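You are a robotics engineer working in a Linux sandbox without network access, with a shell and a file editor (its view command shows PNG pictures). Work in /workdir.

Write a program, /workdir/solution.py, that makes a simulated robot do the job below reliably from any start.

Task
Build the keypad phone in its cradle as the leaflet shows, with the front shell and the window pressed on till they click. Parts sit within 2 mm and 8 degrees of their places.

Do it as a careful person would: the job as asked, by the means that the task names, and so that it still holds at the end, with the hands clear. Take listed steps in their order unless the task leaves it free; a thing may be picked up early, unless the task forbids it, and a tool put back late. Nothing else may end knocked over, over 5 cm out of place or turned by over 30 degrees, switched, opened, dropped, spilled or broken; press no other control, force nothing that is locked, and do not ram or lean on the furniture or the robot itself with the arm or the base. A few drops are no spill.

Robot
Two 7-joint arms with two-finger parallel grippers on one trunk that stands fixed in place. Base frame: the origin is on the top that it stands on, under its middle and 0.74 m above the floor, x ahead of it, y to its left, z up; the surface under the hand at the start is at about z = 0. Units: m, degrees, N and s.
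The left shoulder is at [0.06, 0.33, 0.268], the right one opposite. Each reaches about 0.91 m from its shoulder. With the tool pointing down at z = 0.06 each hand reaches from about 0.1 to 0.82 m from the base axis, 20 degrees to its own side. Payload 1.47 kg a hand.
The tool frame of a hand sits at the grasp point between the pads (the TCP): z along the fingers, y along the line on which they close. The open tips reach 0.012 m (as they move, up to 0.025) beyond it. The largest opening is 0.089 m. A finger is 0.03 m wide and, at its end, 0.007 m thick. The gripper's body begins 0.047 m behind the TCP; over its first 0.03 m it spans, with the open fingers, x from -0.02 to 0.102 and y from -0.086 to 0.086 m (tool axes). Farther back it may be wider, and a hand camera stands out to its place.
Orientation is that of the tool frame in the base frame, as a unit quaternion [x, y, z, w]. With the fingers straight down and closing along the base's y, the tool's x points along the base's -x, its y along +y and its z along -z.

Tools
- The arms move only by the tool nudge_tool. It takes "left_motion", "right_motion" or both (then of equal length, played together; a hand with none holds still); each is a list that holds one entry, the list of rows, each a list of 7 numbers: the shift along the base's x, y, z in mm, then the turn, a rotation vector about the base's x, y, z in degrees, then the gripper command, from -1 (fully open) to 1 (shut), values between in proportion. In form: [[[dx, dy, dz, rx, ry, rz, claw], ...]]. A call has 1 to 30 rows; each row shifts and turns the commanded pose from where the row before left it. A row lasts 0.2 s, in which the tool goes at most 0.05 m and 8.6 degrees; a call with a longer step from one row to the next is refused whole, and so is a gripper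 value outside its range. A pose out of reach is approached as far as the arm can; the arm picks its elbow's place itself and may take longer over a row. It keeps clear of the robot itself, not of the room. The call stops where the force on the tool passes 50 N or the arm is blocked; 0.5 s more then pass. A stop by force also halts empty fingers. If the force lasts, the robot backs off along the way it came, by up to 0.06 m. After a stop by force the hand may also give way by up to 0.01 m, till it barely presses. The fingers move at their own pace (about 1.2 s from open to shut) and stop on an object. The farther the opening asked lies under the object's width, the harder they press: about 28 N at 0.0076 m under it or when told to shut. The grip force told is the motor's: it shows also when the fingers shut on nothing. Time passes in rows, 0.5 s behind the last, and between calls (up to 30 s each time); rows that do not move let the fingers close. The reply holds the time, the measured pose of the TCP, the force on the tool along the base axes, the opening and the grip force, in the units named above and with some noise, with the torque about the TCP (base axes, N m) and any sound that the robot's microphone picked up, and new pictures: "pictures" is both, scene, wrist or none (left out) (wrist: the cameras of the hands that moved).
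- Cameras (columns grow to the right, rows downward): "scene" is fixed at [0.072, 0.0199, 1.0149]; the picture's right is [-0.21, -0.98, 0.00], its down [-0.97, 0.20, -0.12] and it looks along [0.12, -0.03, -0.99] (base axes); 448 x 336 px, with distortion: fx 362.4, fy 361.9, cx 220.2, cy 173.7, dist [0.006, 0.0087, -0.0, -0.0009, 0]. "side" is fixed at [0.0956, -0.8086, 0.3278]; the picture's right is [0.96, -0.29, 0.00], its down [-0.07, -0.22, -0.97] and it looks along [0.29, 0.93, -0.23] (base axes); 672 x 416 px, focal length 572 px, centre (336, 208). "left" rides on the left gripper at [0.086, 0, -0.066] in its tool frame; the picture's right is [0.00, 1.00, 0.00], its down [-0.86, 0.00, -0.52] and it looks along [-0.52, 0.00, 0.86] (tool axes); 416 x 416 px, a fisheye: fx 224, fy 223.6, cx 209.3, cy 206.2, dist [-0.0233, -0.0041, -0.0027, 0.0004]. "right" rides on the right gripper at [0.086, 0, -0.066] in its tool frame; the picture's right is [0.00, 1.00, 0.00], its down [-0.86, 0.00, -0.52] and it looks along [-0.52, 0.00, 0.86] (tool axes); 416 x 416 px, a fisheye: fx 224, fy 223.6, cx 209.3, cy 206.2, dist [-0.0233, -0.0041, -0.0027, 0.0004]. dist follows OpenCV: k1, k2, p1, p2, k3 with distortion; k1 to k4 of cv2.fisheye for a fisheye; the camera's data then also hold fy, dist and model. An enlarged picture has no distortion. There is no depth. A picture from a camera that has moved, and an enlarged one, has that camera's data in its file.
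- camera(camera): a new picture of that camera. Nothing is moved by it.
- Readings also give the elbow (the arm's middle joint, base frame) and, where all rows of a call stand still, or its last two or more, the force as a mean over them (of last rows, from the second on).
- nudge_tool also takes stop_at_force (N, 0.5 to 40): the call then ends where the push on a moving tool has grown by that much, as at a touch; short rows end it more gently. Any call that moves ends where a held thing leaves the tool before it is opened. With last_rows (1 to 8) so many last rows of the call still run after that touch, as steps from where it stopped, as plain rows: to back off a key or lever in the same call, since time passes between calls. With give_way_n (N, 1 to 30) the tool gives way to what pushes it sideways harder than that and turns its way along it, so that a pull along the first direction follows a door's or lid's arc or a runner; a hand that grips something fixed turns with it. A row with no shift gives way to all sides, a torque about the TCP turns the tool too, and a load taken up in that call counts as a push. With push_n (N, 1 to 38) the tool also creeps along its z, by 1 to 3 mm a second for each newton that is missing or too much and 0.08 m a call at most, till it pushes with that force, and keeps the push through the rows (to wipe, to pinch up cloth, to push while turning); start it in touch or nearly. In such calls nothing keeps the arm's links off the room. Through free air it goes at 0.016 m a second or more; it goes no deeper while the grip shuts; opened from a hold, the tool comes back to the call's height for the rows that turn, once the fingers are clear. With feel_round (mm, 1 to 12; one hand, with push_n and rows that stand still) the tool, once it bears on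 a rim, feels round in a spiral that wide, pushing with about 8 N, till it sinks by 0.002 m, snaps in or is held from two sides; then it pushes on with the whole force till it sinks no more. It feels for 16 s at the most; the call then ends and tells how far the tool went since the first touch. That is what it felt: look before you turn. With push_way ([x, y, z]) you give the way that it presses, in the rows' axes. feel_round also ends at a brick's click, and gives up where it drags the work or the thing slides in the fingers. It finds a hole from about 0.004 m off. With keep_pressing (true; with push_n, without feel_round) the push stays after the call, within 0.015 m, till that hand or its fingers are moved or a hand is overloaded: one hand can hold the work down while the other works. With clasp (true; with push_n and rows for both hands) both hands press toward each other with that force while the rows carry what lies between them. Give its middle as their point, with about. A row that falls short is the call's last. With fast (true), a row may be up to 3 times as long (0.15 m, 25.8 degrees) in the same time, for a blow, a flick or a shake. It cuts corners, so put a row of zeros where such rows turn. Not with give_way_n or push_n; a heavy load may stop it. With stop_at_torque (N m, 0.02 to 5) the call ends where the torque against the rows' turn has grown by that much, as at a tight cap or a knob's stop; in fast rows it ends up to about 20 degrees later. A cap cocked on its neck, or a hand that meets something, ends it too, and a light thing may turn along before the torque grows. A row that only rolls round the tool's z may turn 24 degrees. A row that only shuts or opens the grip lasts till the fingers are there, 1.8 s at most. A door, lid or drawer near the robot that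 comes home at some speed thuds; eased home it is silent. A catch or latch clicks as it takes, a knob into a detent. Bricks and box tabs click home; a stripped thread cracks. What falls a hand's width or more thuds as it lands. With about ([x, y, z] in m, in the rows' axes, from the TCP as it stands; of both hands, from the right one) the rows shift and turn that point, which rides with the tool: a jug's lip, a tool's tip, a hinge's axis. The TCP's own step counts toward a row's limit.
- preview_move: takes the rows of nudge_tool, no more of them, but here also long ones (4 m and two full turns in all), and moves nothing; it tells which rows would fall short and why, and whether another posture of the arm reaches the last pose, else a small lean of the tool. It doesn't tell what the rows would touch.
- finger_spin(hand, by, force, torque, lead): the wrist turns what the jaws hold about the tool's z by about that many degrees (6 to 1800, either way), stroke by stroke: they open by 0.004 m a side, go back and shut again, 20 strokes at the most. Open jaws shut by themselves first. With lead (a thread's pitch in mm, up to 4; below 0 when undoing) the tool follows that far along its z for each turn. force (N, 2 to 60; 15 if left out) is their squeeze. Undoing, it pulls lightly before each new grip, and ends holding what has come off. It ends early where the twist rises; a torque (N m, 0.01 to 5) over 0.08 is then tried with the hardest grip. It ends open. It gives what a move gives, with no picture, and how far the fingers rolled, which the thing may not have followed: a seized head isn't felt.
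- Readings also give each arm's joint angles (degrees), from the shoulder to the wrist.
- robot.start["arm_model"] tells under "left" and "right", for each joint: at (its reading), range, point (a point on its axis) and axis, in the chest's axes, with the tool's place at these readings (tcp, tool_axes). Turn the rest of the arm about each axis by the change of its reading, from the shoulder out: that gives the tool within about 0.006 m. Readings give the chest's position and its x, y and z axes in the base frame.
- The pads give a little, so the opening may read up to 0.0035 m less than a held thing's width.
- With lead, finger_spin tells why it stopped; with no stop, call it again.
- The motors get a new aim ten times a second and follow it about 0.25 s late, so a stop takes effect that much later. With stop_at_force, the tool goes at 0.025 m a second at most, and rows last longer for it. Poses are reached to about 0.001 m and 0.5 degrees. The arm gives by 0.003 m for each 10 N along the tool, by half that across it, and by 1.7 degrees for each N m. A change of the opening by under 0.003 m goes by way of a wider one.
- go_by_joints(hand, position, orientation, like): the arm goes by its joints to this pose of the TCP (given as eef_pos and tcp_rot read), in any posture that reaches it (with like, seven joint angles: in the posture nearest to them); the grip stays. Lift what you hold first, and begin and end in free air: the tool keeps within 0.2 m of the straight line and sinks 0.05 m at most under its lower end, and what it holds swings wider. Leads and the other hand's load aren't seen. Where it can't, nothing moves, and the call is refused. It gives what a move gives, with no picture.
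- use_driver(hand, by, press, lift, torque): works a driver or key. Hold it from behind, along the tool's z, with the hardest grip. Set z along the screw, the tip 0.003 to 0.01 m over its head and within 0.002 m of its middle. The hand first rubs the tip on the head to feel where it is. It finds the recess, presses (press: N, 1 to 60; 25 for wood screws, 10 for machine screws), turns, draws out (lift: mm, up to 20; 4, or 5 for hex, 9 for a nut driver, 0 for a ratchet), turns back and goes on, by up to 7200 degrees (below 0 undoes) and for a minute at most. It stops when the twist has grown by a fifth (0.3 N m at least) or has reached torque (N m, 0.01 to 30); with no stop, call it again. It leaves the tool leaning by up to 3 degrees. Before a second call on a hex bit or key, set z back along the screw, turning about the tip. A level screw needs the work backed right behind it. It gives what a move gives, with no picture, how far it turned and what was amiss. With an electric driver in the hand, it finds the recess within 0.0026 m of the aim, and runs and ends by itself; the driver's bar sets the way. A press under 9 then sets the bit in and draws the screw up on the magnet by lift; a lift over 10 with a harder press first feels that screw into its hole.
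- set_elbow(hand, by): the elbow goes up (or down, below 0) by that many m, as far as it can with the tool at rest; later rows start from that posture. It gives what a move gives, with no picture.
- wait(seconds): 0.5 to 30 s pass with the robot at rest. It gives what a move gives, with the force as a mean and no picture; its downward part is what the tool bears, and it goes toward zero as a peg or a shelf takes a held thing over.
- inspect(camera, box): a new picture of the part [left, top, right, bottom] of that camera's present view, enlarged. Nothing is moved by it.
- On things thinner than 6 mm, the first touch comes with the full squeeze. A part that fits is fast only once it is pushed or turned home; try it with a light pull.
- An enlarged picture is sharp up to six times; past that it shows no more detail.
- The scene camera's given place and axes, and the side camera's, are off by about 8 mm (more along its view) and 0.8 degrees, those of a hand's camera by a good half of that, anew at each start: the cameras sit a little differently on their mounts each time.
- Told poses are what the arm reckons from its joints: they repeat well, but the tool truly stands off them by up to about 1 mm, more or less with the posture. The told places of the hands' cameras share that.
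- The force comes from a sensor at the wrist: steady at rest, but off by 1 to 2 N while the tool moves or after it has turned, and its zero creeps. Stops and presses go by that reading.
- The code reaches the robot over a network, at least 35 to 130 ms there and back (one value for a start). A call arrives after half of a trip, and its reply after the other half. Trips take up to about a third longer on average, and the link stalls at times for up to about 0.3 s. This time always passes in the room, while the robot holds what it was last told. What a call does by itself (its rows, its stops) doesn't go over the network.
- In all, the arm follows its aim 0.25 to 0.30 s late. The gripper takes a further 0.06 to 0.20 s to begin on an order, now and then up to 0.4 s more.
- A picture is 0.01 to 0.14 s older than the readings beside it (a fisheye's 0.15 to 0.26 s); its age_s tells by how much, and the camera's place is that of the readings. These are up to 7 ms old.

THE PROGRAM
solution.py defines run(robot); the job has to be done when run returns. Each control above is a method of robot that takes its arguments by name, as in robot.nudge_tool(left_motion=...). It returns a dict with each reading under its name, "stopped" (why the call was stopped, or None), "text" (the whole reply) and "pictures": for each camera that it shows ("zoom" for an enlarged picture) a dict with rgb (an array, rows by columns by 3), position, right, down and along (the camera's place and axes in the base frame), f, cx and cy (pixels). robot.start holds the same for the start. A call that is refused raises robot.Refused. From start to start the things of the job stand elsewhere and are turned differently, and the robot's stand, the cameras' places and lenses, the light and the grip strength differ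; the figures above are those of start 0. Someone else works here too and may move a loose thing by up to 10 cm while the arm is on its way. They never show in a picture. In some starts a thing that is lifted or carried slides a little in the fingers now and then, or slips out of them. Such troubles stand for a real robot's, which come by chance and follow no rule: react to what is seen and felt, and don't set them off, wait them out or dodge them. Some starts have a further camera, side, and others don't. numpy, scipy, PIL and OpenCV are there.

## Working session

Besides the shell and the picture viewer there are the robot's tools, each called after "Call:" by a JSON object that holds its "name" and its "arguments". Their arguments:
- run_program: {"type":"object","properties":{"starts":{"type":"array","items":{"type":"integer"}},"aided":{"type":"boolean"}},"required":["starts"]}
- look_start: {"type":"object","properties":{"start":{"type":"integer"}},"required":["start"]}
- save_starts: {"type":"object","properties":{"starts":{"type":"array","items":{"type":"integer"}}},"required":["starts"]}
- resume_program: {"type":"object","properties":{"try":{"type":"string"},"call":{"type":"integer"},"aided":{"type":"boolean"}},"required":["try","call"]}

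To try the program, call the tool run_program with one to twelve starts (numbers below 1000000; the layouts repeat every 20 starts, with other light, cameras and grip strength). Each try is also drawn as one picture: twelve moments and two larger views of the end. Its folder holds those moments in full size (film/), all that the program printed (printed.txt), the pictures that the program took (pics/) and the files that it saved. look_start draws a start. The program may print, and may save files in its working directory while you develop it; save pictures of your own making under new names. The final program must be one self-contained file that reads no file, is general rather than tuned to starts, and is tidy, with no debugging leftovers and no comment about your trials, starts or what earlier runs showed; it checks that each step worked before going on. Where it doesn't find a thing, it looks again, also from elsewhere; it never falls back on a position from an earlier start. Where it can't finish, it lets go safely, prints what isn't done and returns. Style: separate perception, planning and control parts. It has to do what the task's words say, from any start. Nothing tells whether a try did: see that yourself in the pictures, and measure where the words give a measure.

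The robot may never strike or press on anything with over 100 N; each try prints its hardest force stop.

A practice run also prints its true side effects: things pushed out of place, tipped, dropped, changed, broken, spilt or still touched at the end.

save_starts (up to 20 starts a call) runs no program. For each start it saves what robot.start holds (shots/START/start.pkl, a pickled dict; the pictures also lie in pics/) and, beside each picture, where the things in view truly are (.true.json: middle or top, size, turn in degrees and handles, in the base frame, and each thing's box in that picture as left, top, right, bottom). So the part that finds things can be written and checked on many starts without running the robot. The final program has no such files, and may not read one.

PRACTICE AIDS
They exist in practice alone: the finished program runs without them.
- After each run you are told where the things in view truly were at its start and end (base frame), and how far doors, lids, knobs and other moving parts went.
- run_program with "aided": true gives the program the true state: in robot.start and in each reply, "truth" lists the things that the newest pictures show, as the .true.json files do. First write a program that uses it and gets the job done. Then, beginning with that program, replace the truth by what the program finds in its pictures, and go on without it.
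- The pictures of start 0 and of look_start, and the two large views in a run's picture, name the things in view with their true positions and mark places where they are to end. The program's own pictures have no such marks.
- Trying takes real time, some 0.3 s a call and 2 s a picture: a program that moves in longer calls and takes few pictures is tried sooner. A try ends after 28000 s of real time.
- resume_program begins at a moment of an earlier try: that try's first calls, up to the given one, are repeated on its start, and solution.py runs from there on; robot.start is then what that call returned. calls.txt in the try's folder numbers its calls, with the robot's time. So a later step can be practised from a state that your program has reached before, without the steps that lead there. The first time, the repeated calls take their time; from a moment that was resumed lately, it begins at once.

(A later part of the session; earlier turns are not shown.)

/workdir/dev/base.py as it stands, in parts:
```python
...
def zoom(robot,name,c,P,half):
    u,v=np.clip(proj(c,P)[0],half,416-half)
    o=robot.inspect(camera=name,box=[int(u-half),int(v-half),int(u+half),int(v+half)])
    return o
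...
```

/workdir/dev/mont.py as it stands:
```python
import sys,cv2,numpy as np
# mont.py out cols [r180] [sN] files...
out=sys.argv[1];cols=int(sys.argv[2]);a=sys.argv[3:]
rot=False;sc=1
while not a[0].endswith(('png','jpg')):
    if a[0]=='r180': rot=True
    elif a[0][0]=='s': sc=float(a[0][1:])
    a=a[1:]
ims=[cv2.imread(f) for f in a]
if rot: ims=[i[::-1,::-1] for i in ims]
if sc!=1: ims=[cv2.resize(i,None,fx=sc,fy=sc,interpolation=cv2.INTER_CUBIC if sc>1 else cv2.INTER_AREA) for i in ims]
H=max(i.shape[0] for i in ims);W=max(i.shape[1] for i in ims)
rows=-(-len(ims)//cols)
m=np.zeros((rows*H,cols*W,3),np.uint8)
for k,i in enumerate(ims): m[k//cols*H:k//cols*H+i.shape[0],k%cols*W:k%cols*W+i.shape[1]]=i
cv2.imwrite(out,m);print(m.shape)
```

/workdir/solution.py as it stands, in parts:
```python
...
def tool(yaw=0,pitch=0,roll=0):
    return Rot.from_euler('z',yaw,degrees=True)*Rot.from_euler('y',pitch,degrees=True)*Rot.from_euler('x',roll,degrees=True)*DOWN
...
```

```bash
cd /workdir; R=runs/006_start20; grep -v "^STOP stopped in row . (right hand): the force" $R/printed.txt | cut -c1-900 | head -92 | grep -v "^right_\|^chest"; python3 dev/mont.py v/a.png 3 r180 $R/z_f*.png; python3 - <<'E'
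import pickle
s,L=pickle.load(open('/workdir/runs/006_start20/shots.pkl','rb'))
for t,side,o in L:
    if t in('l','r','elbow'): print(t,o[side+'_eef_pos'],o[side+'_joint angles'],o[side+'_elbow'])
E
```

```text
every row is in reach
{'stopped': None, 'text': 'every row is in reach', 'every row is in reach': '', 'pictures': {}}
left hand would fall short: row 1, 2 (row 1: the arm would meet the robot's body; short by 0.029 m and 0.0 degrees; no clear posture reaches the last pose from here)
t: 1.7
left_eef_pos: [0.4636, 0.2651, 0.254]
left_tcp_rot: [0.0, 1.0, 0.001, 0.001]
left_ft_force: [-0.1, 0.1, 0.3]
left_wrist_torque: [-0.01, -0.01, 0.01]
left_opening: 0.0889
left_finger_force: 0.1
left_joint angles: [50.4, -16.2, -37.5, 125.7, -10.7, 67.5, -161.9]
left_elbow: [0.058, 0.382, 0.5612]
left hand out of reach, approached as far as the arm can: row 1
elbow t 1.7 err [-0.2  0.  -0.1] [ 0.11 -0.    0.  ] p [0.4636 0.2651 0.254 ] F [-0.1, 0.1, 0.3] w 0.0889 0.1
l t 3.1 err [-0.4  0.   0.1] [ 0.11 -0.23  0.  ] p [0.3496 0.2    0.2001] F [-0.4, 0.2, 0.4] w 0.0889 0.1
l t 4.5 err [-0.6 -0.1  0.4] [ 0.23 -0.11  0.  ] p [0.2994 0.0999 0.1004] F [0.2, 0.1, 0.0] w 0.0889 0.0
l t 6.7 err [-0.3  0.3 -0.2] [0.14 0.21 0.  ] p [0.2997 0.1003 0.0998] F [-0.5, -0.1, 0.4] w 0.0889 0.0
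l t 7.9 err [-0.5  0.4  0.3] [ 0.06 -0.1  -0.25] p [0.1995 0.1204 0.1003] F [0.2, -0.5, 0.4] w 0.0889 0.1
STOP stopped in row 15 (left hand): the arm was blocked (forearm on something outside); the commanded pose is now the measured one
l t 12.9 err [0. 0. 0.] [0. 0. 0.] p [0.3852 0.2449 0.1093] F [-0.1, 0.0, 1.3] w 0.0889 0.1
l t 14.9 err [-0.7 -2.   0.2] [-0.23 -0.34 -0.23] p [0.3793 0.278  0.2502] F [-0.2, 0.4, -0.1] w 0.0889 0.1
r t 16.1 err [-0.3  0.2  0. ] [ 0.   -0.11 -0.11] p [ 0.3497 -0.1998  0.2   ] F [0.0, -0.1, -0.1] w 0.0889 0.0
r t 17.9 err [ 0.  -0.2 -0.4] [-0.34 -0.11 -0.11] p [ 3.00e-01 -2.00e-04  9.96e-02] F [0.0, 0.1, 0.2] w 0.0889 0.1
r t 20.8 err [-0.4 -0.2 -0.7] [-0.06  0.1   0.26] p [ 2.996e-01 -2.000e-04  9.930e-02] F [-1.0, 0.6, -0.2] w 0.0889 0.0
r t 22.4 err [ 0.4 -0.7 -0.3] [ 0.06 -0.1   0.  ] p [ 0.2004 -0.1207  0.0997] F [-0.1, 0.0, -0.7] w 0.0889 0.1
r t 26.0 err [ 0.5 -0.9 -0.5] [-0.1   0.06 -0.16] p [ 0.3805 -0.3509  0.0995] F [0.7, -0.6, 0.0] w 0.0889 0.0
r t 28.4 err [ 1.  -0.5 -0.1] [ 0.    0.11 -0.23] p [ 0.381  -0.1005  0.0599] F [0.3, 0.0, -0.2] w 0.0889 0.2
hold t 29.4 err [ 0.3 -0.3 -0.4] [ 0.11  0.   -0.23] p [ 0.3803 -0.1003  0.0596] F [0.1, -0.3, -0.1] w 0.0889 0.0
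hold t 30.4 err [ 0.4 -0.2 -0.3] [ 0.11  0.   -0.23] p [ 0.3804 -0.1002  0.0597] F [0.2, -0.3, -0.2] w 0.0889 0.0
small t 31.2 err [ 0.1 -0.2 -0.3] [ 0.11  0.   -0.23] p [ 0.3804 -0.1002  0.0597] F [0.2, -0.3, -0.2] w 0.0889 0.0
small t 32.0 err [-0.2 -0.2 -0.3] [ 0.11  0.   -0.23] p [ 0.3804 -0.1002  0.0597] F [0.2, -0.2, -0.1] w 0.0889 0.1
small t 32.8 err [ 0.4 -0.8 -0.2] [ 0.11  0.11 -0.23] p [ 0.3813 -0.1008  0.0598] F [0.0, -0.4, 0.1] w 0.0889 0.1
small t 33.6 err [ 0.7 -0.8 -0.2] [ 0.11  0.   -0.23] p [ 0.3813 -0.1008  0.0598] F [0.1, -0.3, -0.1] w 0.0889 0.0
small t 34.4 err [ 0.3 -0.2 -0.3] [ 0.11  0.   -0.23] p [ 0.3806 -0.1002  0.0597] F [0.3, -0.3, -0.2] w 0.0889 0.0
small t 35.2 err [ 0.3 -0.4 -0.3] [ 0.11  0.   -0.23] p [ 0.3806 -0.1001  0.0597] F [0.2, -0.2, -0.2] w 0.0889 0.1
small t 36.0 err [ 0.3 -0.7 -0.3] [ 0.11  0.   -0.23] p [ 0.3806 -0.1001  0.0597] F [0.1, -0.4, -0.1] w 0.0889 0.1
small t 36.8 err [ 0.3 -0.4 -0.3] [ 0.11  0.   -0.23] p [ 0.3806 -0.1001  0.0597] F [0.2, -0.3, -0.2] w 0.0889 0.1
small t 37.6 err [ 0.3 -0.4 -0.6] [ 0.11  0.   -0.23] p [ 0.3806 -0.1001  0.0597] F [0.2, -0.3, -0.2] w 0.0889 0.1
small t 38.4 err [ 0.1 -0.4  0.2] [ 0.11  0.   -0.23] p [ 0.3804 -0.1001  0.0608] F [0.4, -0.4, -0.1] w 0.0889 0.1
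small t 39.2 err [ 0.2 -0.5 -0.4] [ 0.11  0.11 -0.23] p [ 0.3805 -0.1002  0.0599] F [0.3, 0.0, 0.1] w 0.0889 0.0
above t 40.9 err [ 0.2 -0.4 -0.2] [ 0.11  0.   -0.23] p [ 0.3802 -0.1004  0.0298] F [0.4, -0.1, -0.1] w 0.0889 0.1
STOP stopped in row 19 (right hand): the force on the tool changed by as much as was asked; the commanded pose now lies on the row's line, as far along as the tool got
touch t 45.3 err [0. 0. 0.] [0. 0. 0.] p [ 0.3807 -0.1     0.0124] F [-0.3, -0.1, 0.4] w 0.0889 0.1
t: 45.3
left_eef_pos: [0.3794, 0.278, 0.2499]
left_tcp_rot: [0.003, 1.0, -0.002, 0.003]
left_ft_force: [0.1, 0.2, 0.1]
left_wrist_torque: [-0.03, 0.01, 0.0]
left_opening: 0.0889
left_finger_force: 0.1
left_joint angles: [70.9, -48.7, -47.2, 138.8, -34.0, 80.4, -138.7]
left_elbow: [0.032, 0.5281, 0.488]
right joints allow a turn about the tool's z of: [300.0, -80.0]
hardest press of base, trunk or arm so far: 535 N
stops so far: 1
stopped in row 19 (right hand): the force on the tool changed by as much as was asked; the commanded pose now lies on the row's line, as far along as the tool got
wait t 46.4 err [-0.1 -0.1  0. ] [0.   0.11 0.  ] p [ 0.3806 -0.1001  0.0124] F [-0.2, -0.1, 0.2] w 0.0889 0.2
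more t 47.8 err [-0.1 -0.1  0.8] [-0.11  0.    0.  ] p [ 0.3806 -0.1001  0.0122] F [-1.1, -0.6, 2.8] w 0.0889 0.0
more t 49.2 err [-0.1 -0.1  1.8] [-0.11  0.    0.  ] p [ 0.3806 -0.1001  0.0122] F [-2.3, -1.7, 6.5] w 0.0892 0.1
above t 52.0 err [-1.  -0.8  0. ] [0.   0.   0.34] p [ 0.379  -0.1008  0.03  ] F [-0.4, 0.0, -0.2] w 0.0707 0.0
STOP stopped in row 14 (right hand): the force on the tool changed by as much as was asked; the commanded pose now lies on the row's line, as far along as the tool got
touch t 55.4 err [0. 0. 0.] [0. 0. 0.] p [ 0.3799 -0.0999  0.0182] F [0.3, -0.4, 1.0] w 0.0707 0.1
wait t 56.5 err [-0.2 -0.1  0. ] [0. 0. 0.] p [ 0.3797 -0.1     0.0182] F [0.4, -0.1, 0.5] w 0.0707 0.2
more t 57.9 err [-0.1  0.   1. ] [0. 0. 0.] p [ 0.3798 -0.0999  0.0182] F [-0.7, -1.0, 3.5] w 0.0711 1.1
more t 59.3 err [-0.2 -0.2  1.9] [0. 0. 0.] p [ 0.3797 -0.1001  0.0181] F [-0.7, -0.2, 5.8] w 0.0711 1.0
above t 62.1 err [-0.4  0.1 -0.6] [ 0.    0.11 -0.23] p [ 0.3796 -0.0999  0.0294] F [0.0, 0.0, 0.2] w 0.0528 0.1
STOP stopped in row 10 (right hand): the force on the tool changed by as much as was asked; the commanded pose now lies on the row's line, as far along as the tool got
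touch t 64.7 err [0. 0. 0.] [0. 0. 0.] p [ 0.3796 -0.1002  0.0222] F [0.0, -0.1, -0.1] w 0.0528 0.1
wait t 65.8 err [0. 0. 0.] [0. 0. 0.] p [ 0.3796 -0.1002  0.0222] F [0.2, -0.1, 0.2] w 0.0528 0.1
more t 67.2 err [0. 0. 1.] [-0.   -0.11  0.  ] p [ 0.3796 -0.1002  0.0222] F [-0.9, -1.1, 3.4] w 0.0532 0.0
more t 68.6 err [0.  0.2 1.8] [-0.11 -0.11  0.  ] p [ 0.3796 -0.1     0.022 ] F [-2.0, -1.6, 6.2] w 0.0536 1.5
above t 71.4 err [-0.2  0.2  0.1] [-0.11  0.    0.34] p [ 0.3798 -0.0998  0.0301] F [0.1, 0.1, 0.0] w 0.036 0.0
(832, 2016, 3)
elbow [0.4636, 0.2651, 0.254] [50.4, -16.2, -37.5, 125.7, -10.7, 67.5, -161.9] [0.058, 0.382, 0.5612]
l [0.3496, 0.2, 0.2001] [50.4, -31.5, -23.8, 148.3, -14.2, 61.6, -143.4] [0.0048, 0.43, 0.5428]
l [0.2994, 0.0999, 0.1004] [59.9, -14.4, -16.5, 154.8, -6.7, 39.3, -131.0] [0.0609, 0.3581, 0.5639]
l [0.2997, 0.1003, 0.0998] [51.2, -13.8, -7.8, 154.8, -2.9, 39.1, -74.1] [0.053, 0.3489, 0.5649]
l [0.1995, 0.1204, 0.1003] [56.2, -33.2, 0.3, 169.7, 0.0, 43.5, -63.8] [-0.0049, 0.4271, 0.5419]
l [0.3852, 0.2449, 0.1093] [87.3, -50.0, -73.1, 150.6, -55.4, 61.2, -174.6] [0.1001, 0.5471, 0.4679]
l [0.3793, 0.278, 0.2502] [70.8, -48.7, -47.1, 138.9, -34.0, 80.4, -138.6] [0.032, 0.5281, 0.488]
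r [0.3497, -0.1998, 0.2] [74.6, -40.8, -44.4, 146.9, -29.8, 67.7, -129.6] [0.052, -0.4972, 0.5141]
r [0.3, -0.0002, 0.0996] [99.3, 0.5, -45.3, 140.0, 0.2, 39.9, -126.0] [0.0899, -0.285, 0.561]
r [0.2996, -0.0002, 0.0993] [145.9, -9.4, -92.1, 139.8, -14.4, 40.8, -175.6] [0.131, -0.3141, 0.557]
r [0.2004, -0.1207, 0.0997] [97.3, -44.1, -47.5, 167.3, -39.9, 53.3, -154.3] [0.1209, -0.502, 0.503]
r [0.3805, -0.3509, 0.0995] [54.4, -30.0, -61.0, 155.0, -36.9, 47.1, -95.8] [0.0253, -0.458, 0.534]
r [0.381, -0.1005, 0.0599] [143.1, -12.8, -109.4, 143.5, -21.8, 34.2, -128.3] [0.1546, -0.34, 0.5499]
l [0.3283, 0.1584, 0.2602] [136.2, -115.7, -38.1, 140.0, -66.6, 123.0, -175.3] [0.2861, 0.5019, 0.1782]
```

View /workdir/v/a.png

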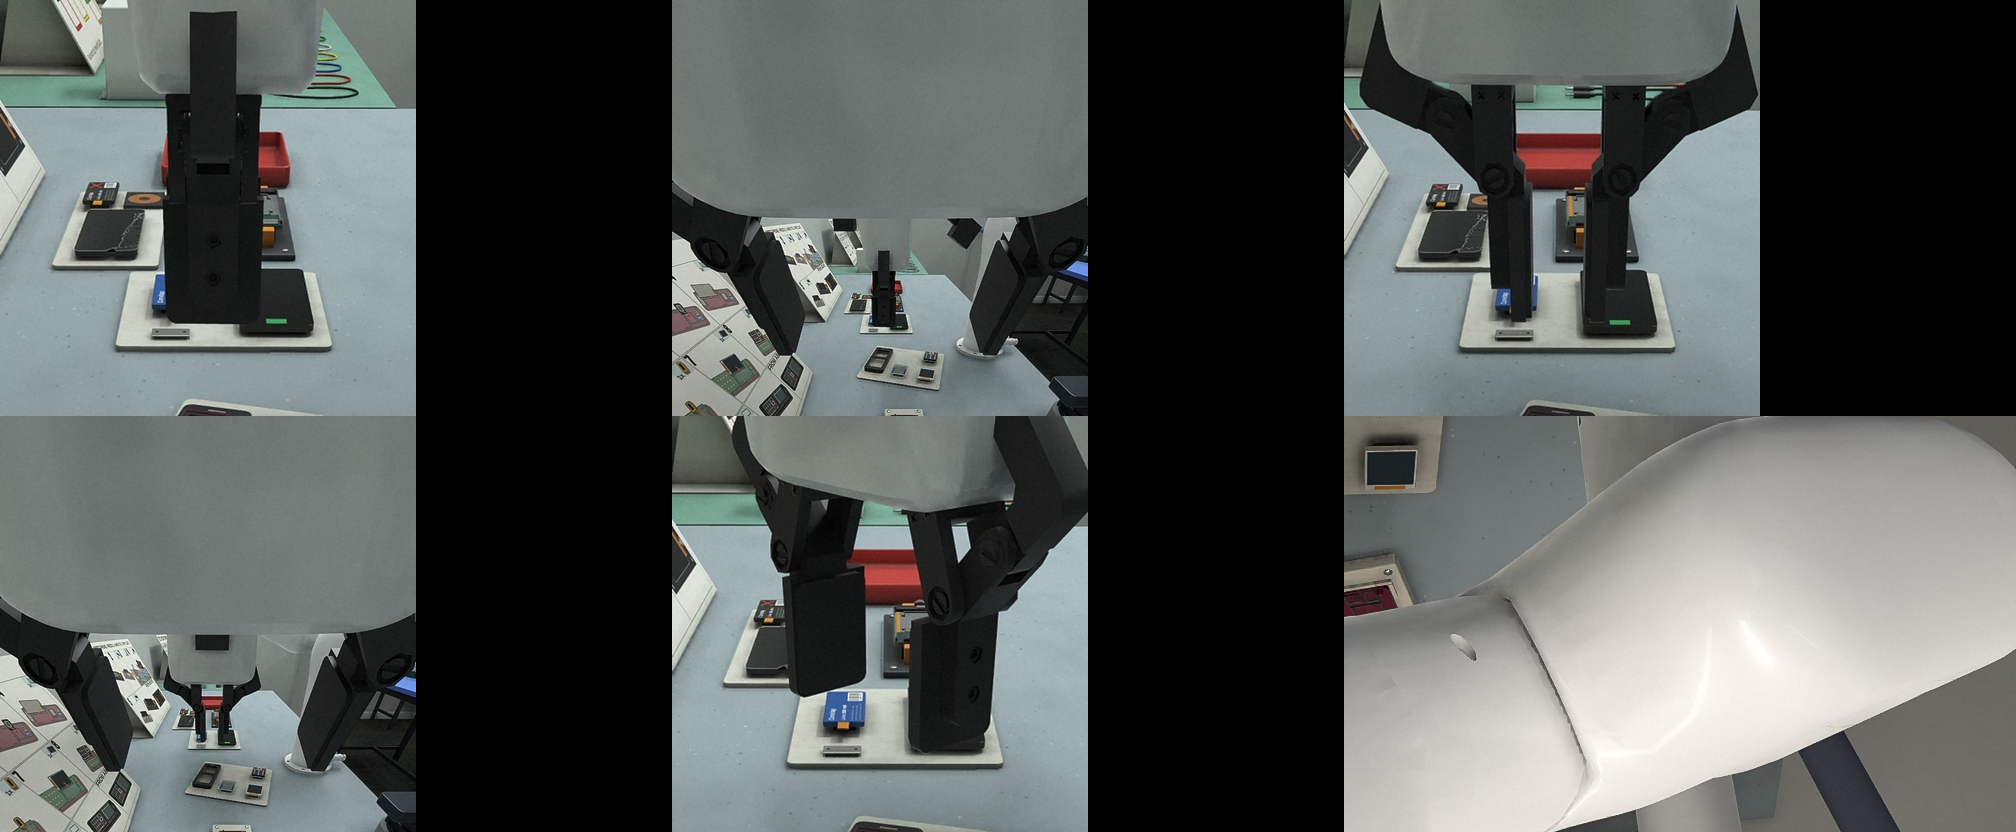

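```bash
cd /workdir
mkdir -p src; cat > src/10_geometry.py <<'E'
# --------------------------------------------------------------------------------------
# Geometry. Lengths are in mm, angles in degrees, poses are 4 x 4 matrices.
# --------------------------------------------------------------------------------------

X, Y, Z = np.eye(3)


def unit(v):
    return v / np.maximum(np.linalg.norm(v, axis=-1, keepdims=True), 1e-12)


def wrap(angle, period=360.0):
    return (angle + period / 2) % period - period / 2


def pose(position=(0, 0, 0), rotvec=(0, 0, 0)):
    T = np.eye(4)
    T[:3, :3] = cv2.Rodrigues(np.radians(np.asarray(rotvec, float)))[0]
    T[:3, 3] = position
    return T


def turn(axis, angle):
    return pose(rotvec=axis * angle)


def flat(x, y, z, yaw=0.0):
    return pose((x, y, z), Z * yaw)


def moved(T, shift):
    return pose(shift) @ T


def inverse(T):
    return np.linalg.inv(T)


def apply(T, points):
    return np.asarray(points, float) @ T[:3, :3].T + T[:3, 3]


def yaw_of(T):
    return np.degrees(np.arctan2(T[1, 0] - T[0, 1], T[0, 0] + T[1, 1]))


def tilt_of(T):
    return np.degrees(np.arccos(np.clip(T[2, 2], -1, 1)))


def difference(goal, now):
    """The shift and the rotation vector, in base axes, that take `now` to `goal`."""
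    rotation = Rotation.from_matrix(goal[:3, :3] @ now[:3, :3].T)
    return np.r_[goal[:3, 3] - now[:3, 3], rotation.as_rotvec(degrees=True)]


def stepped(T, step):
    """The pose T after a shift and a turn about its own origin, both in base axes."""
    result = pose(rotvec=step[3:]) @ T
    result[:3, 3] = T[:3, 3] + step[:3]
    return result


FINGERS_DOWN = turn(Y, 180)
E
cat > dev/head.py <<'E'
import itertools, pickle, time
import cv2
import numpy as np
from scipy.spatial.transform import Rotation
E
cat > dev/kin0.py <<'E'
class Kinematics:
    def __init__(self, model, chest):
        self.zero = np.array(model['at'], float)
        self.low, self.high = np.array(model['range'], float).T
        self.points = np.array(model['point']) * 1000 + chest
        self.axes = unit(np.array(model['axis'], float))
        self.tool = pose(np.array(model['tcp']) * 1000 + chest)
        self.tool[:3, :3] = Rotation.from_matrix(np.array(model['tool_axes']).T).as_matrix()
    def links(self, joints):
        T, links = np.eye(4), []
        for axis, point, angle in zip(self.axes, self.points, joints - self.zero):
            step = turn(axis, angle)
            step[:3, 3] = point - step[:3, :3] @ point
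            T = T @ step
            links.append(T)
        return np.array(links)
    def seed(self, goal):
        sign=self.axes[0,2]
        d=goal[:3,3]-goal[:3,2]*247-self.points[0]
        j1=sign*np.degrees(np.arctan2(d[1],d[0]))
        return np.array([j1,0,0,135,0,45,np.clip(wrap(j1-180-sign*yaw_of(goal@FINGERS_DOWN)),-160,160)])
    def solve(self, goal, seed):
        q = np.array(seed, float)
        W=np.array([.02,.02,1,.02,.05,.02,.02])
        for _ in range(40):
            L=self.links(q);T=L[-1]@self.tool
            e=difference(goal,T)
            ax=np.einsum('nij,nj->ni',L[:,:3,:3],self.axes);pt=np.einsum('nij,nj->ni',L[:,:3,:3],self.points)+L[:,:3,3]
            J=np.r_[np.radians(np.cross(ax,T[:3,3]-pt)).T,5*ax.T];e[3:]*=5
            over=np.clip(q,self.low+8,self.high-8)-q
            A=np.r_[J,np.diag(W*0.05),np.diag((over!=0)*1.0)];b=np.r_[e,W*0.05*(seed-q),over]
            s=np.linalg.lstsq(A,b,rcond=None)[0]
            q+=s*min(1,25/np.abs(s).max())
            if np.abs(s).max()<0.02: break
        return q if np.linalg.norm(e)<1 else None
class Hand:
    def __init__(s,robot,side):
        s.r=robot;s.side=side;s.o=robot.start;s.g=-1
        s.k=Kinematics(robot.start['arm_model'][side],np.array(robot.start['chest position'])*1000)
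        s.aim=s.T
    @property
    def T(s): return pose(np.array(s.o[s.side+'_eef_pos'])*1000,Rotation.from_quat(s.o[s.side+'_tcp_rot']).as_rotvec(degrees=True))
    @property
    def q(s): return np.array(s.o[s.side+'_joint angles'])
    def jump(s,T,q=None):
        q=s.k.solve(T,s.k.seed(T)) if q is None else q
        if q is None: print('no ik');return False
        try:
            s.o=s.r.go_by_joints(hand=s.side,position=(T[:3,3]/1000).tolist(),orientation=Rotation.from_matrix(T[:3,:3]).as_quat().tolist(),like=q.tolist())
        except s.r.Refused as e:
            print('refused',e,q.round());return False
        s.aim=T;print('jump',s.o['t'],q.round(),(s.q-q).round(1),difference(s.T,T).round(2),s.o['stopped']);return True
    def go(s,T,n=None,hold=0,g=None,**kw):
        d=difference(T,s.aim);s.g=s.g if g is None else g
        n=n or int(max(np.linalg.norm(d[:3])/45,np.linalg.norm(d[3:])/8))+1
        s.o=s.r.nudge_tool(**{s.side+'_motion':[[[*(d/n).tolist(),s.g]]*n+[[0]*6+[s.g]]*hold]},**kw)
        s.aim=s.T if s.o['stopped'] else T
        return difference(s.T,T)
E
cat dev/head.py src/10_geometry.py dev/kin0.py > solution.py; cat >> solution.py <<'E'
def run(robot):
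    h=Hand(robot,'right');out={}
    B=flat(293,0,70,90)@FINGERS_DOWN
    h.jump(moved(B,[0,0,100]));print(h.o['text']);h.jump(B)
    for ax in range(3):
        L=[]
        for v in list(np.arange(0,3,0.15))+list(np.arange(3,-0.01,-0.15)):
            h.go(moved(B,np.eye(3)[ax]*v));L.append(np.r_[v,difference(h.T,B),h.q])
        out['ramp%d'%ax]=np.array(L)
    L=[]
    for v in np.arange(0,3,0.15):
        h.go(moved(B,[v,0,6]));h.go(moved(B,[v,0,0]),n=3);L.append(np.r_[v,difference(h.T,B),h.q])
    out['dip']=np.array(L)
    L=[]
    for v in np.arange(0,12,0.5):
        h.go(moved(B,[0,0,-v]));L.append(np.r_[v,difference(h.T,moved(B,[0,0,-v])),h.q])
    out['desc']=np.array(L)
    L=[]
    for v in range(10):
        h.go(moved(B,[0,0,6]));h.go(B,n=3);L.append(np.r_[v,difference(h.T,B),h.q]);h.go(B,hold=10);L.append(np.r_[v+.5,difference(h.T,B),h.q])
    out['rep']=np.array(L)
    pickle.dump(out,open('out.pkl','wb'))
E
cat > dev/plot.py <<'E'
import numpy as np,cv2
def plot(x,Ys,title='',W=520,H=300):
    im=np.full((H,W,3),255,np.uint8);Ys=np.array(Ys,float)
    lo,hi=Ys.min(),Ys.max()+1e-9;x=np.array(x,float)
    st=10**np.floor(np.log10((hi-lo)/1.5));st=st/2 if (hi-lo)/st<4 else st
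    for g in np.arange(np.ceil(lo/st)*st,hi,st):
        r=int(H-10-(g-lo)/(hi-lo)*(H-30));cv2.line(im,(0,r),(W,r),(220,220,220),1);cv2.putText(im,'%.2g'%g,(0,r),0,.35,(0,0,0))
    for y,c in zip(Ys,[(0,0,255),(0,160,0),(255,0,0),(0,0,0),(200,0,200),(0,160,200)]):
        p=np.c_[30+(x-x.min())/np.ptp(x)*(W-40),H-10-(y-lo)/(hi-lo)*(H-30)].astype(np.int32)
        cv2.polylines(im,[p],False,c,1,cv2.LINE_AA)
        for q in p: cv2.circle(im,tuple(int(v) for v in q),2,c,-1)
    cv2.putText(im,title,(40,14),0,.5,(0,0,0));return im
E
```

```text
(no output)
```

Call:
{"name": "run_program", "arguments": {"starts": [20]}}

```text
start 20: the program ran to its end; ended at 216 s after 219 calls; force stops 0; side effects: none; picture: runs/007_start20/film.png
truly, at the start (base frame, m): antenna block middle [0.173, 0.205, 0.008], turned -176.0 degrees; loudspeaker middle [0.439, 0.012, 0.003], turned 139.0 degrees; camera module middle [0.416, 0.05, 0.003], turned -154.0 degrees; vibration motor middle [0.365, 0.181, 0.003], turned 127.0 degrees; grey battery middle [0.296, 0.31, 0.006], turned -142.0 degrees; main board middle [0.293, 0.21, 0.013], turned -87.0 degrees; key mat middle [0.21, -0.256, 0.015], turned -105.0 degrees; small display middle [0.233, -0.174, 0.014], turned -105.0 degrees; earpiece middle [0.405, -0.031, 0.002], turned -145.0 degrees; front shell middle [0.341, -0.25, 0.011], turned -105.0 degrees; display window middle [0.293, -0.196, 0.013], turned -105.0 degrees; leaflet middle [0.58, 0.022, 0.133], turned -86.0 degrees; parts board middle [0.245, 0.208, 0.006], turned -87.0 degrees; parts board middle [0.281, -0.234, 0.006], turned -105.0 degrees; back shell middle [0.293, 0.02, 0.018], turned -90.0 degrees; connector bracket middle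 [0.365, -0.449, 0.007], turned -90.0 degrees
truly, at the end (base frame, m): antenna block middle [0.173, 0.205, 0.008], turned -176.0 degrees; loudspeaker middle [0.439, 0.012, 0.003], turned 139.0 degrees; camera module middle [0.416, 0.05, 0.003], turned -154.0 degrees; vibration motor middle [0.365, 0.181, 0.003], turned 127.0 degrees; grey battery middle [0.296, 0.31, 0.006], turned -142.0 degrees; main board middle [0.293, 0.21, 0.013], turned -87.0 degrees; key mat middle [0.21, -0.256, 0.015], turned -105.0 degrees; small display middle [0.233, -0.174, 0.014], turned -105.0 degrees; earpiece middle [0.405, -0.031, 0.002], turned -145.0 degrees; front shell middle [0.341, -0.25, 0.011], turned -105.0 degrees; display window middle [0.293, -0.196, 0.013], turned -105.0 degrees; back shell middle [0.293, 0.02, 0.018], turned -90.0 degrees; parts board middle [0.245, 0.208, 0.006], turned -87.0 degrees; parts board middle [0.281, -0.234, 0.006], turned -105.0 degrees; leaflet middle [0.58, 0.022, 0.133], turned -86.0 degrees
jump 6.3 [ 55.  -8.   0. 136.   0.  52. 145.] [-2.  -0.   2.1  0.1  0.2 -0.1 -0.2] [-0.4   0.    0.   -0.   -0.16  0.16] None
t: 6.3
left_eef_pos: [0.4638, 0.2651, 0.2541]
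left_tcp_rot: [0.0, 1.0, 0.0, 0.001]
left_ft_force: [0.1, 0.3, 0.1]
left_wrist_torque: [-0.03, 0.02, 0.01]
left_opening: 0.0889
left_finger_force: 0.1
left_joint angles: [84.6, -33.4, -62.8, 124.2, -30.6, 74.8, -145.1]
left_elbow: [0.0929, 0.475, 0.526]
right_eef_pos: [0.2926, 0.0, 0.17]
right_tcp_rot: [0.708, -0.706, 0.001, -0.001]
right_ft_force: [0.9, -0.4, 0.9]
right_wrist_torque: [0.07, 0.15, -0.04]
right_opening: 0.0889
right_finger_force: 0.0
right_joint angles: [52.8, -8.3, 2.1, 136.2, 0.2, 52.1, 144.6]
right_elbow: [0.064, -0.3209, 0.5662]
chest position: [-0.0, 0.0, 0.2681]
chest axes: [[1.0, 0.0, 0.0], [0.0, 1.0, 0.0], [0.0, 0.0, 1.0]]
jump 7.5 [ 55.   4.   0. 142.   0.  34. 145.] [-3.   0.1  3.  -0.  -0.6  0.   0.3] [ 0.1  -0.2  -0.5  -0.08 -0.08  0.16] None
```

```bash
cd /workdir; python3 - <<'E'
import sys,pickle,numpy as np,cv2
sys.path.insert(0,'dev')
from plot import plot
o=pickle.load(open('runs/007_start20/out.pkl','rb'))
ims=[]
for k,L in o.items():
    Y=list(-L[:,1:4].T*-1)
    if k[:3] in('ram','dip'): Y.append(L[:,0])
    ims.append(plot(np.arange(len(L)),Y,k))
cv2.imwrite('v/a.png',np.vstack([np.hstack(ims[:3]),np.hstack(ims[3:])]))
np.set_printoptions(suppress=True,linewidth=200,precision=2)
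print(o['ramp0'][:22])
E
```

```text
[[  0.     0.1   -0.1   -0.1   -0.    -0.16   0.16  51.8    3.8    3.   142.2   -0.6   34.   145.1 ]
 [  0.15   0.1   -0.1    0.    -0.    -0.16   0.16  51.8    3.8    3.   142.2   -0.6   34.   145.1 ]
 [  0.3    0.1   -0.1   -0.1   -0.    -0.16   0.16  51.8    3.8    3.   142.2   -0.6   34.   145.1 ]
 [  0.45   0.1   -0.1   -0.1   -0.    -0.16   0.16  51.8    3.8    3.   142.2   -0.6   34.   145.1 ]
 [  0.6    0.1   -0.1   -0.1   -0.    -0.16   0.16  51.8    3.8    3.   142.2   -0.6   34.   145.1 ]
 [  0.75   0.1   -0.1   -0.1   -0.    -0.16   0.16  51.8    3.8    3.   142.2   -0.6   34.   145.1 ]
 [  0.9    0.1   -0.1   -0.1   -0.    -0.16   0.16  51.8    3.8    3.   142.2   -0.6   34.   145.1 ]
 [  1.05   1.2   -0.3   -0.3   -0.    -0.16   0.16  51.7    3.8    2.9  142.1   -0.6   34.   145.  ]
 [  1.2    1.1   -0.2   -0.3   -0.    -0.16   0.16  51.7    3.8    2.9  142.1   -0.6   34.   145.  ]
 [  1.35   1.1   -0.2   -0.3   -0.    -0.16   0.16  51.7    3.8    2.9  142.1   -0.6   34.   145.  ]
 [  1.5    1.1   -0.3   -0.3   -0.    -0.16   0.16  51.7    3.8    2.9  142.1   -0.6   34.   145.  ]
 [  1.65   1.1   -0.2   -0.3   -0.    -0.16   0.16  51.7    3.8    2.9  142.1   -0.6   34.   145.  ]
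 [  1.8    1.5    0.6   -0.3   -0.    -0.16   0.16  51.8    4.     2.9  141.9   -0.6   34.   145.  ]
 [  1.95   1.6    0.5   -0.3   -0.    -0.16   0.16  51.8    4.     2.9  141.9   -0.6   34.   145.  ]
 [  2.1    2.8   -0.1   -0.3   -0.    -0.16   0.16  51.7    4.     2.8  141.9   -0.6   34.   144.9 ]
 [  2.25   2.6   -0.    -0.4   -0.    -0.16   0.16  51.7    4.     2.9  141.9   -0.6   34.   144.9 ]
 [  2.4    2.7   -0.    -0.4   -0.    -0.16   0.08  51.7    4.     2.9  141.9   -0.6   34.   144.9 ]
 [  2.55   2.6   -0.    -0.4   -0.    -0.16   0.16  51.7    4.     2.9  141.9   -0.6   34.   144.9 ]
 [  2.7    2.7   -0.    -0.4   -0.    -0.16   0.16  51.7    4.     2.9  141.9   -0.6   34.   144.9 ]
 [  2.85   2.7   -0.    -0.4   -0.    -0.16   0.16  51.7    4.     2.9  141.9   -0.6   34.   144.9 ]
 [  3.     2.7   -0.    -0.4   -0.    -0.16   0.16  51.7    4.     2.9  141.9   -0.6   34.   144.9 ]
 [  2.85   2.7   -0.    -0.4   -0.    -0.16   0.16  51.7    4.     2.9  141.9   -0.6   34.   144.9 ]]
```

View /workdir/v/a.png

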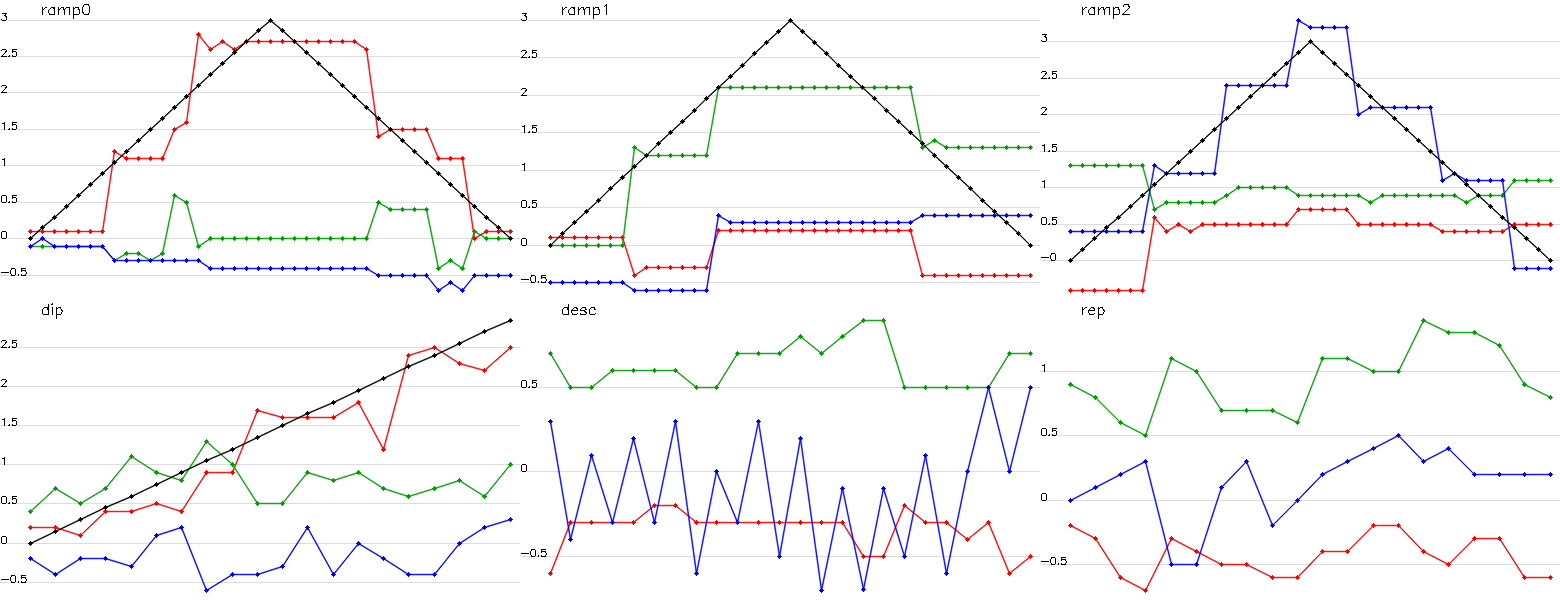

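```bash
cd /workdir
cat dev/head.py src/10_geometry.py dev/kin0.py > solution.py; sed -n '/^def proj/,/^def meta/p' dev/base.py >> solution.py; cat >> solution.py <<'E'
CAM=np.array([86,0,-66.])
def run(robot):
    TR={t['name']:t for t in robot.start['truth']}
    h=Hand(robot,'right');l=Hand(robot,'left');shots={}
    l.jump(flat(330,330,250,-20)@FINGERS_DOWN) or l.jump(flat(330,330,250,20)@FINGERS_DOWN)
    def view(h,P,yaw,elev,dist,pitch=0):
        R=flat(0,0,0,yaw)@turn(Y,pitch)@FINGERS_DOWN
        d=apply(flat(0,0,0,yaw),[np.cos(np.radians(elev)),0,-np.sin(np.radians(elev))])
        T=moved(R,np.array(P)-d*dist-apply(R,CAM))
        if T[2,3]<62: print('too low',T[2,3]);return False
        if not h.jump(T): return False
        h.go(T,hold=2,pictures='wrist');h.c=h.o['pictures'][h.side];return True
    def z(h,P,half,name):
        P=np.array(P)/1000;half=max(22,half/1000*224/np.linalg.norm(P-h.c['position']))
        o=zoom(robot,h.side,h.c,P,half); shots[name]=dict(o['pictures']['zoom'],T=h.T,side=h.side,q=h.q)
        cv2.imwrite('z_'+name+'.png',o['pictures']['zoom']['rgb'][...,::-1])
    S=np.array([293,20,15.])
    h.jump(flat(293,-50,200,0)@FINGERS_DOWN)
    for i,(yaw,el,dist,pitch) in enumerate(((0,90,130,0),(0,55,145,0),(0,30,210,-25),(-90,90,130,0),(-90,55,145,0),(-90,30,210,-25),(-180,90,130,0),(-180,55,145,0),(90,90,130,0),(90,55,145,0),(90,30,210,-25),(90,70,260,0))):
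        if view(h,S,yaw,el,dist,pitch):
            z(h,S,66,'shell%02d'%i)
            if i<11:
                z(h,S+[0,-37,0],26,'shellA%02d'%i)
                z(h,S+[0,37,0],26,'shellB%02d'%i)
    for n in ('front shell','display window','small display','key mat','earpiece','loudspeaker','camera module'):
        t=TR[n];P=np.array(t['centre'])*1000
        for i,(yaw,el,dist) in enumerate(((100,88,130),(180,60,145),(-60,60,145))):
            if view(h,P,yaw,el,dist): z(h,P,max(t['size'])*620+4,n.split()[-1]+str(i))
    h.jump(flat(330,-330,250,-60)@FINGERS_DOWN)
    for n in ('main board','grey battery','vibration motor','antenna block'):
        t=TR[n];P=np.array(t['centre'])*1000
        for i,(yaw,el,dist) in enumerate(((-90,88,130),(-100,60,145),(180,60,145))):
            if view(l,P,yaw,el,dist):
                z(l,P,max(t['size'])*620+4,n.split()[-1]+str(i))
                if n=='main board':
                    z(l,P+[0,-30,0],28,'boardA%d'%i);z(l,P+[0,30,0],28,'boardB%d'%i)
    pickle.dump(shots,open('shots.pkl','wb'))
E
```

```text
(no output)
```

Call:
{"name": "run_program", "arguments": {"starts": [20], "aided": true}}

```text
start 20: the program ran to its end; ended at 160 s after 148 calls; force stops 0; side effects: none; picture: runs/008_start20/film.png
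truly, at the start (base frame, m): antenna block middle [0.173, 0.205, 0.008], turned -176.0 degrees; loudspeaker middle [0.439, 0.012, 0.003], turned 139.0 degrees; camera module middle [0.416, 0.05, 0.003], turned -154.0 degrees; vibration motor middle [0.365, 0.181, 0.003], turned 127.0 degrees; grey battery middle [0.296, 0.31, 0.006], turned -142.0 degrees; main board middle [0.293, 0.21, 0.013], turned -87.0 degrees; key mat middle [0.21, -0.256, 0.015], turned -105.0 degrees; small display middle [0.233, -0.174, 0.014], turned -105.0 degrees; earpiece middle [0.405, -0.031, 0.002], turned -145.0 degrees; front shell middle [0.341, -0.25, 0.011], turned -105.0 degrees; display window middle [0.293, -0.196, 0.013], turned -105.0 degrees; leaflet middle [0.58, 0.022, 0.133], turned -86.0 degrees; parts board middle [0.245, 0.208, 0.006], turned -87.0 degrees; parts board middle [0.281, -0.234, 0.006], turned -105.0 degrees; back shell middle [0.293, 0.02, 0.018], turned -90.0 degrees; connector bracket middle [0.365, -0.449, 0.007], turned -90.0 degrees
truly, at the end (base frame, m): antenna block middle [0.173, 0.205, 0.008], turned -176.0 degrees; loudspeaker middle [0.439, 0.012, 0.003], turned 139.0 degrees; camera module middle [0.416, 0.05, 0.003], turned -154.0 degrees; vibration motor middle [0.365, 0.181, 0.003], turned 127.0 degrees; grey battery middle [0.296, 0.31, 0.006], turned -142.0 degrees; main board middle [0.293, 0.21, 0.013], turned -87.0 degrees; key mat middle [0.21, -0.256, 0.015], turned -105.0 degrees; small display middle [0.233, -0.174, 0.014], turned -105.0 degrees; earpiece middle [0.405, -0.031, 0.002], turned -145.0 degrees; front shell middle [0.341, -0.25, 0.011], turned -105.0 degrees; display window middle [0.293, -0.196, 0.013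], turned -105.0 degrees; parts board middle [0.245, 0.208, 0.006], turned -87.0 degrees; back shell middle [0.293, 0.02, 0.018], turned -90.0 degrees; parts board middle [0.281, -0.234, 0.006], turned -105.0 degrees; connector bracket middle [0.365, -0.449, 0.007], turned -90.0 degrees; new screen middle [0.281, -0.515, 0.012], turned -90.0 degrees
92. -64. -58. 175. -56.  67. 167.] [-4.1  4.3  4.4  0.9  4.1 -4.4 -3.1] [ 0.25 -0.43 -0.12 -0.06 -0.25 -0.1 ] None
no ik
no ik
jump 97.1 [ 49.  20.   0. 120.   0.  40. 129.] [ 0.1  0.3 -0.  -0.4 -0.   0.4 -0.1] [-0.55  0.87 -0.32 -0.18  0.15  0.23] None
too low 61.57368354874362
too low 61.57368354874362
jump 99.6 [ 49.  28.   0. 107.   0.  45. 129.] [ 0.   0.2 -0.  -0.4 -0.   0.4 -0.2] [ 0.25 -0.13 -0.52 -0.26  0.22  0.14] None
jump 103.3 [ 43.  20.   0. 121.   0.  39.  43.] [-1.2 -0.1  1.2  0.2 -0.8 -0.2  0.5] [ 0.1  -0.1   0.33  0.11 -0.23  0.11] None
jump 107.8 [ 41.  21.   0. 119.   0.  40. -79.] [-3.8  0.1  3.9 -0.1 -2.   0.1  1.2] [-0.25  0.29  0.13  0.16  0.04  0.25] None
jump 114.1 [ 53.  31.   0. 103.   0.  47. 133.] [ 0.7 -0.  -0.7  0.1  0.6 -0.2 -0.2] [-0.55 -0.03 -0.42  0.16  0.01 -0.1 ] None
jump 117.9 [ 48.  21.   0. 119.   0.  40.  48.] [-0.5 -0.1  0.4  0.2 -0.  -0.2 -0.1] [ 0.   -0.6  -0.27  0.23 -0.    0.  ] None
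jump 122.3 [ 45.  22.   0. 117.   0.  41. -75.] [-3.7  0.1  3.9 -0.1 -2.2  0.1  1.4] [-0.35  0.59 -0.07  0.16  0.04  0.25] None
jump 125.7 [  -0.  -42.   -0.  149.   -0.   73. -120.] [-0.8 -0.3  0.5  0.1  0.5 -0.1 -0.4] [-0.5  -0.5   0.4   0.24 -0.27 -0.26] None
jump 127.3 [ 41. -15.  -0. 161.   0.  34. 131.] [-2.5  0.2  2.8 -0.3  0.8  0.4 -0.5] [-0.2  -0.14 -0.12  0.41  0.08 -0.  ] None
jump 130.0 [ 30. -23.   0. 169.   0.  34. 110.] [ 0.3  0.1 -0.4  0.  -0.1 -0.   0.1] [ 0.24  0.19 -0.47 -0.16  0.01  0.02] None
jump 133.9 [ 29. -27.   0. 172.   0.  36.  29.] [-0.6 -0.1  0.6  0.1  0.7 -0.1 -0.8] [-0.2   0.1  -0.27 -0.11 -0.   -0.23] None
jump 137.9 [ 23. -25.   0. 171.   0.  34. 113.] [ 0.8 -0.1 -0.9  0.  -0.7 -0.   0.7] [-0.5  -0.14 -0.02  0.   -0.    0.16] None
jump 140.4 [ 24. -31. -21. 174. -18.  36. 100.] [-2.   0.   2.   0.3  2.3 -0.3 -2. ] [ 0.04  0.59  0.13 -0.41 -0.05  0.1 ] None
jump 143.8 [ 43. -45. -51. 174. -47.  48.  37.] [-2.3  1.5  2.6  0.4  2.7 -1.7 -2.1] [ 0.   -0.5  -0.07 -0.23 -0.    0.  ] None
jump 147.7 [ 37.   1.   0. 147.   0.  33. 127.] [ 2.8  0.2 -2.8 -0.2  0.5  0.2 -0.4] [ 0.1  -0.44 -0.52 -0.16  0.32  0.16] None
jump 150.2 [ 28.  -5.   0. 154.   0.  31. 108.] [ 6.9 -0.1 -7.2 -0.2 -0.7  0.3  0.5] [ 0.34  0.49  0.53 -0.15  0.18  0.18] None
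jump 153.9 [ 27.  -8.   0. 158.   0.  30.  27.] [ 4.1 -0.1 -4.3  0.1 -1.6 -0.2  1.3] [-0.1   0.2  -0.17  0.11 -0.23  0.11] None
jump 158.6 [ 73. -32. -15. 174. -13.  38. 160.] [-2.8  0.1  4.   0.3  2.9 -0.2 -1.9] [-0.5  -0.14  0.28  0.08 -0.24 -0.16] None
no ik
no ik
```

```bash
cd /workdir; R=runs/008_start20; grep -v ^jump $R/printed.txt; ls $R | tr '\n' ' '; python3 dev/mont.py v/a.png 4 $R/z_shellA00.png $R/z_shellB00.png $R/z_shellA01.png $R/z_shellA02.png $R/z_shellB02.png $R/z_shellA07.png $R/z_shellA10.png $R/z_shellB10.png $R/z_boardA0.png $R/z_boardB0.png $R/z_boardA2.png $R/z_shell0.png
```

```text
no ik
no ik
too low 61.57368354874362
too low 61.57368354874362
no ik
no ik
calls.txt film film.png pics printed.txt shots.pkl solution.py z_battery0.png z_battery1.png z_battery2.png z_block0.png z_board0.png z_board1.png z_board2.png z_boardA0.png z_boardA1.png z_boardA2.png z_boardB0.png z_boardB1.png z_boardB2.png z_display0.png z_display1.png z_display2.png z_earpiece0.png z_loudspeaker0.png z_loudspeaker1.png z_loudspeaker2.png z_mat0.png z_module0.png z_module1.png z_module2.png z_motor0.png z_motor1.png z_motor2.png z_shell0.png z_shell00.png z_shell01.png z_shell02.png z_shell03.png z_shell04.png z_shell05.png z_shell06.png z_shell07.png z_shell08.png z_shell09.png z_shell1.png z_shell10.png z_shell11.png z_shell2.png z_shellA00.png z_shellA01.png z_shellA02.png z_shellA03.png z_shellA04.png z_shellA05.png z_shellA06.png z_shellA07.png z_shellA08.png z_shellA09.png z_shellA10.png z_shellB00.png z_shellB01.png z_shellB02.png z_shellB03.png z_shellB04.png z_shellB05.png z_shellB06.png z_shellB07.png z_shellB08.png z_shellB09.png z_shellB10.png z_window0.png z_window1.png z_window2.png (1248, 1664, 3)
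```

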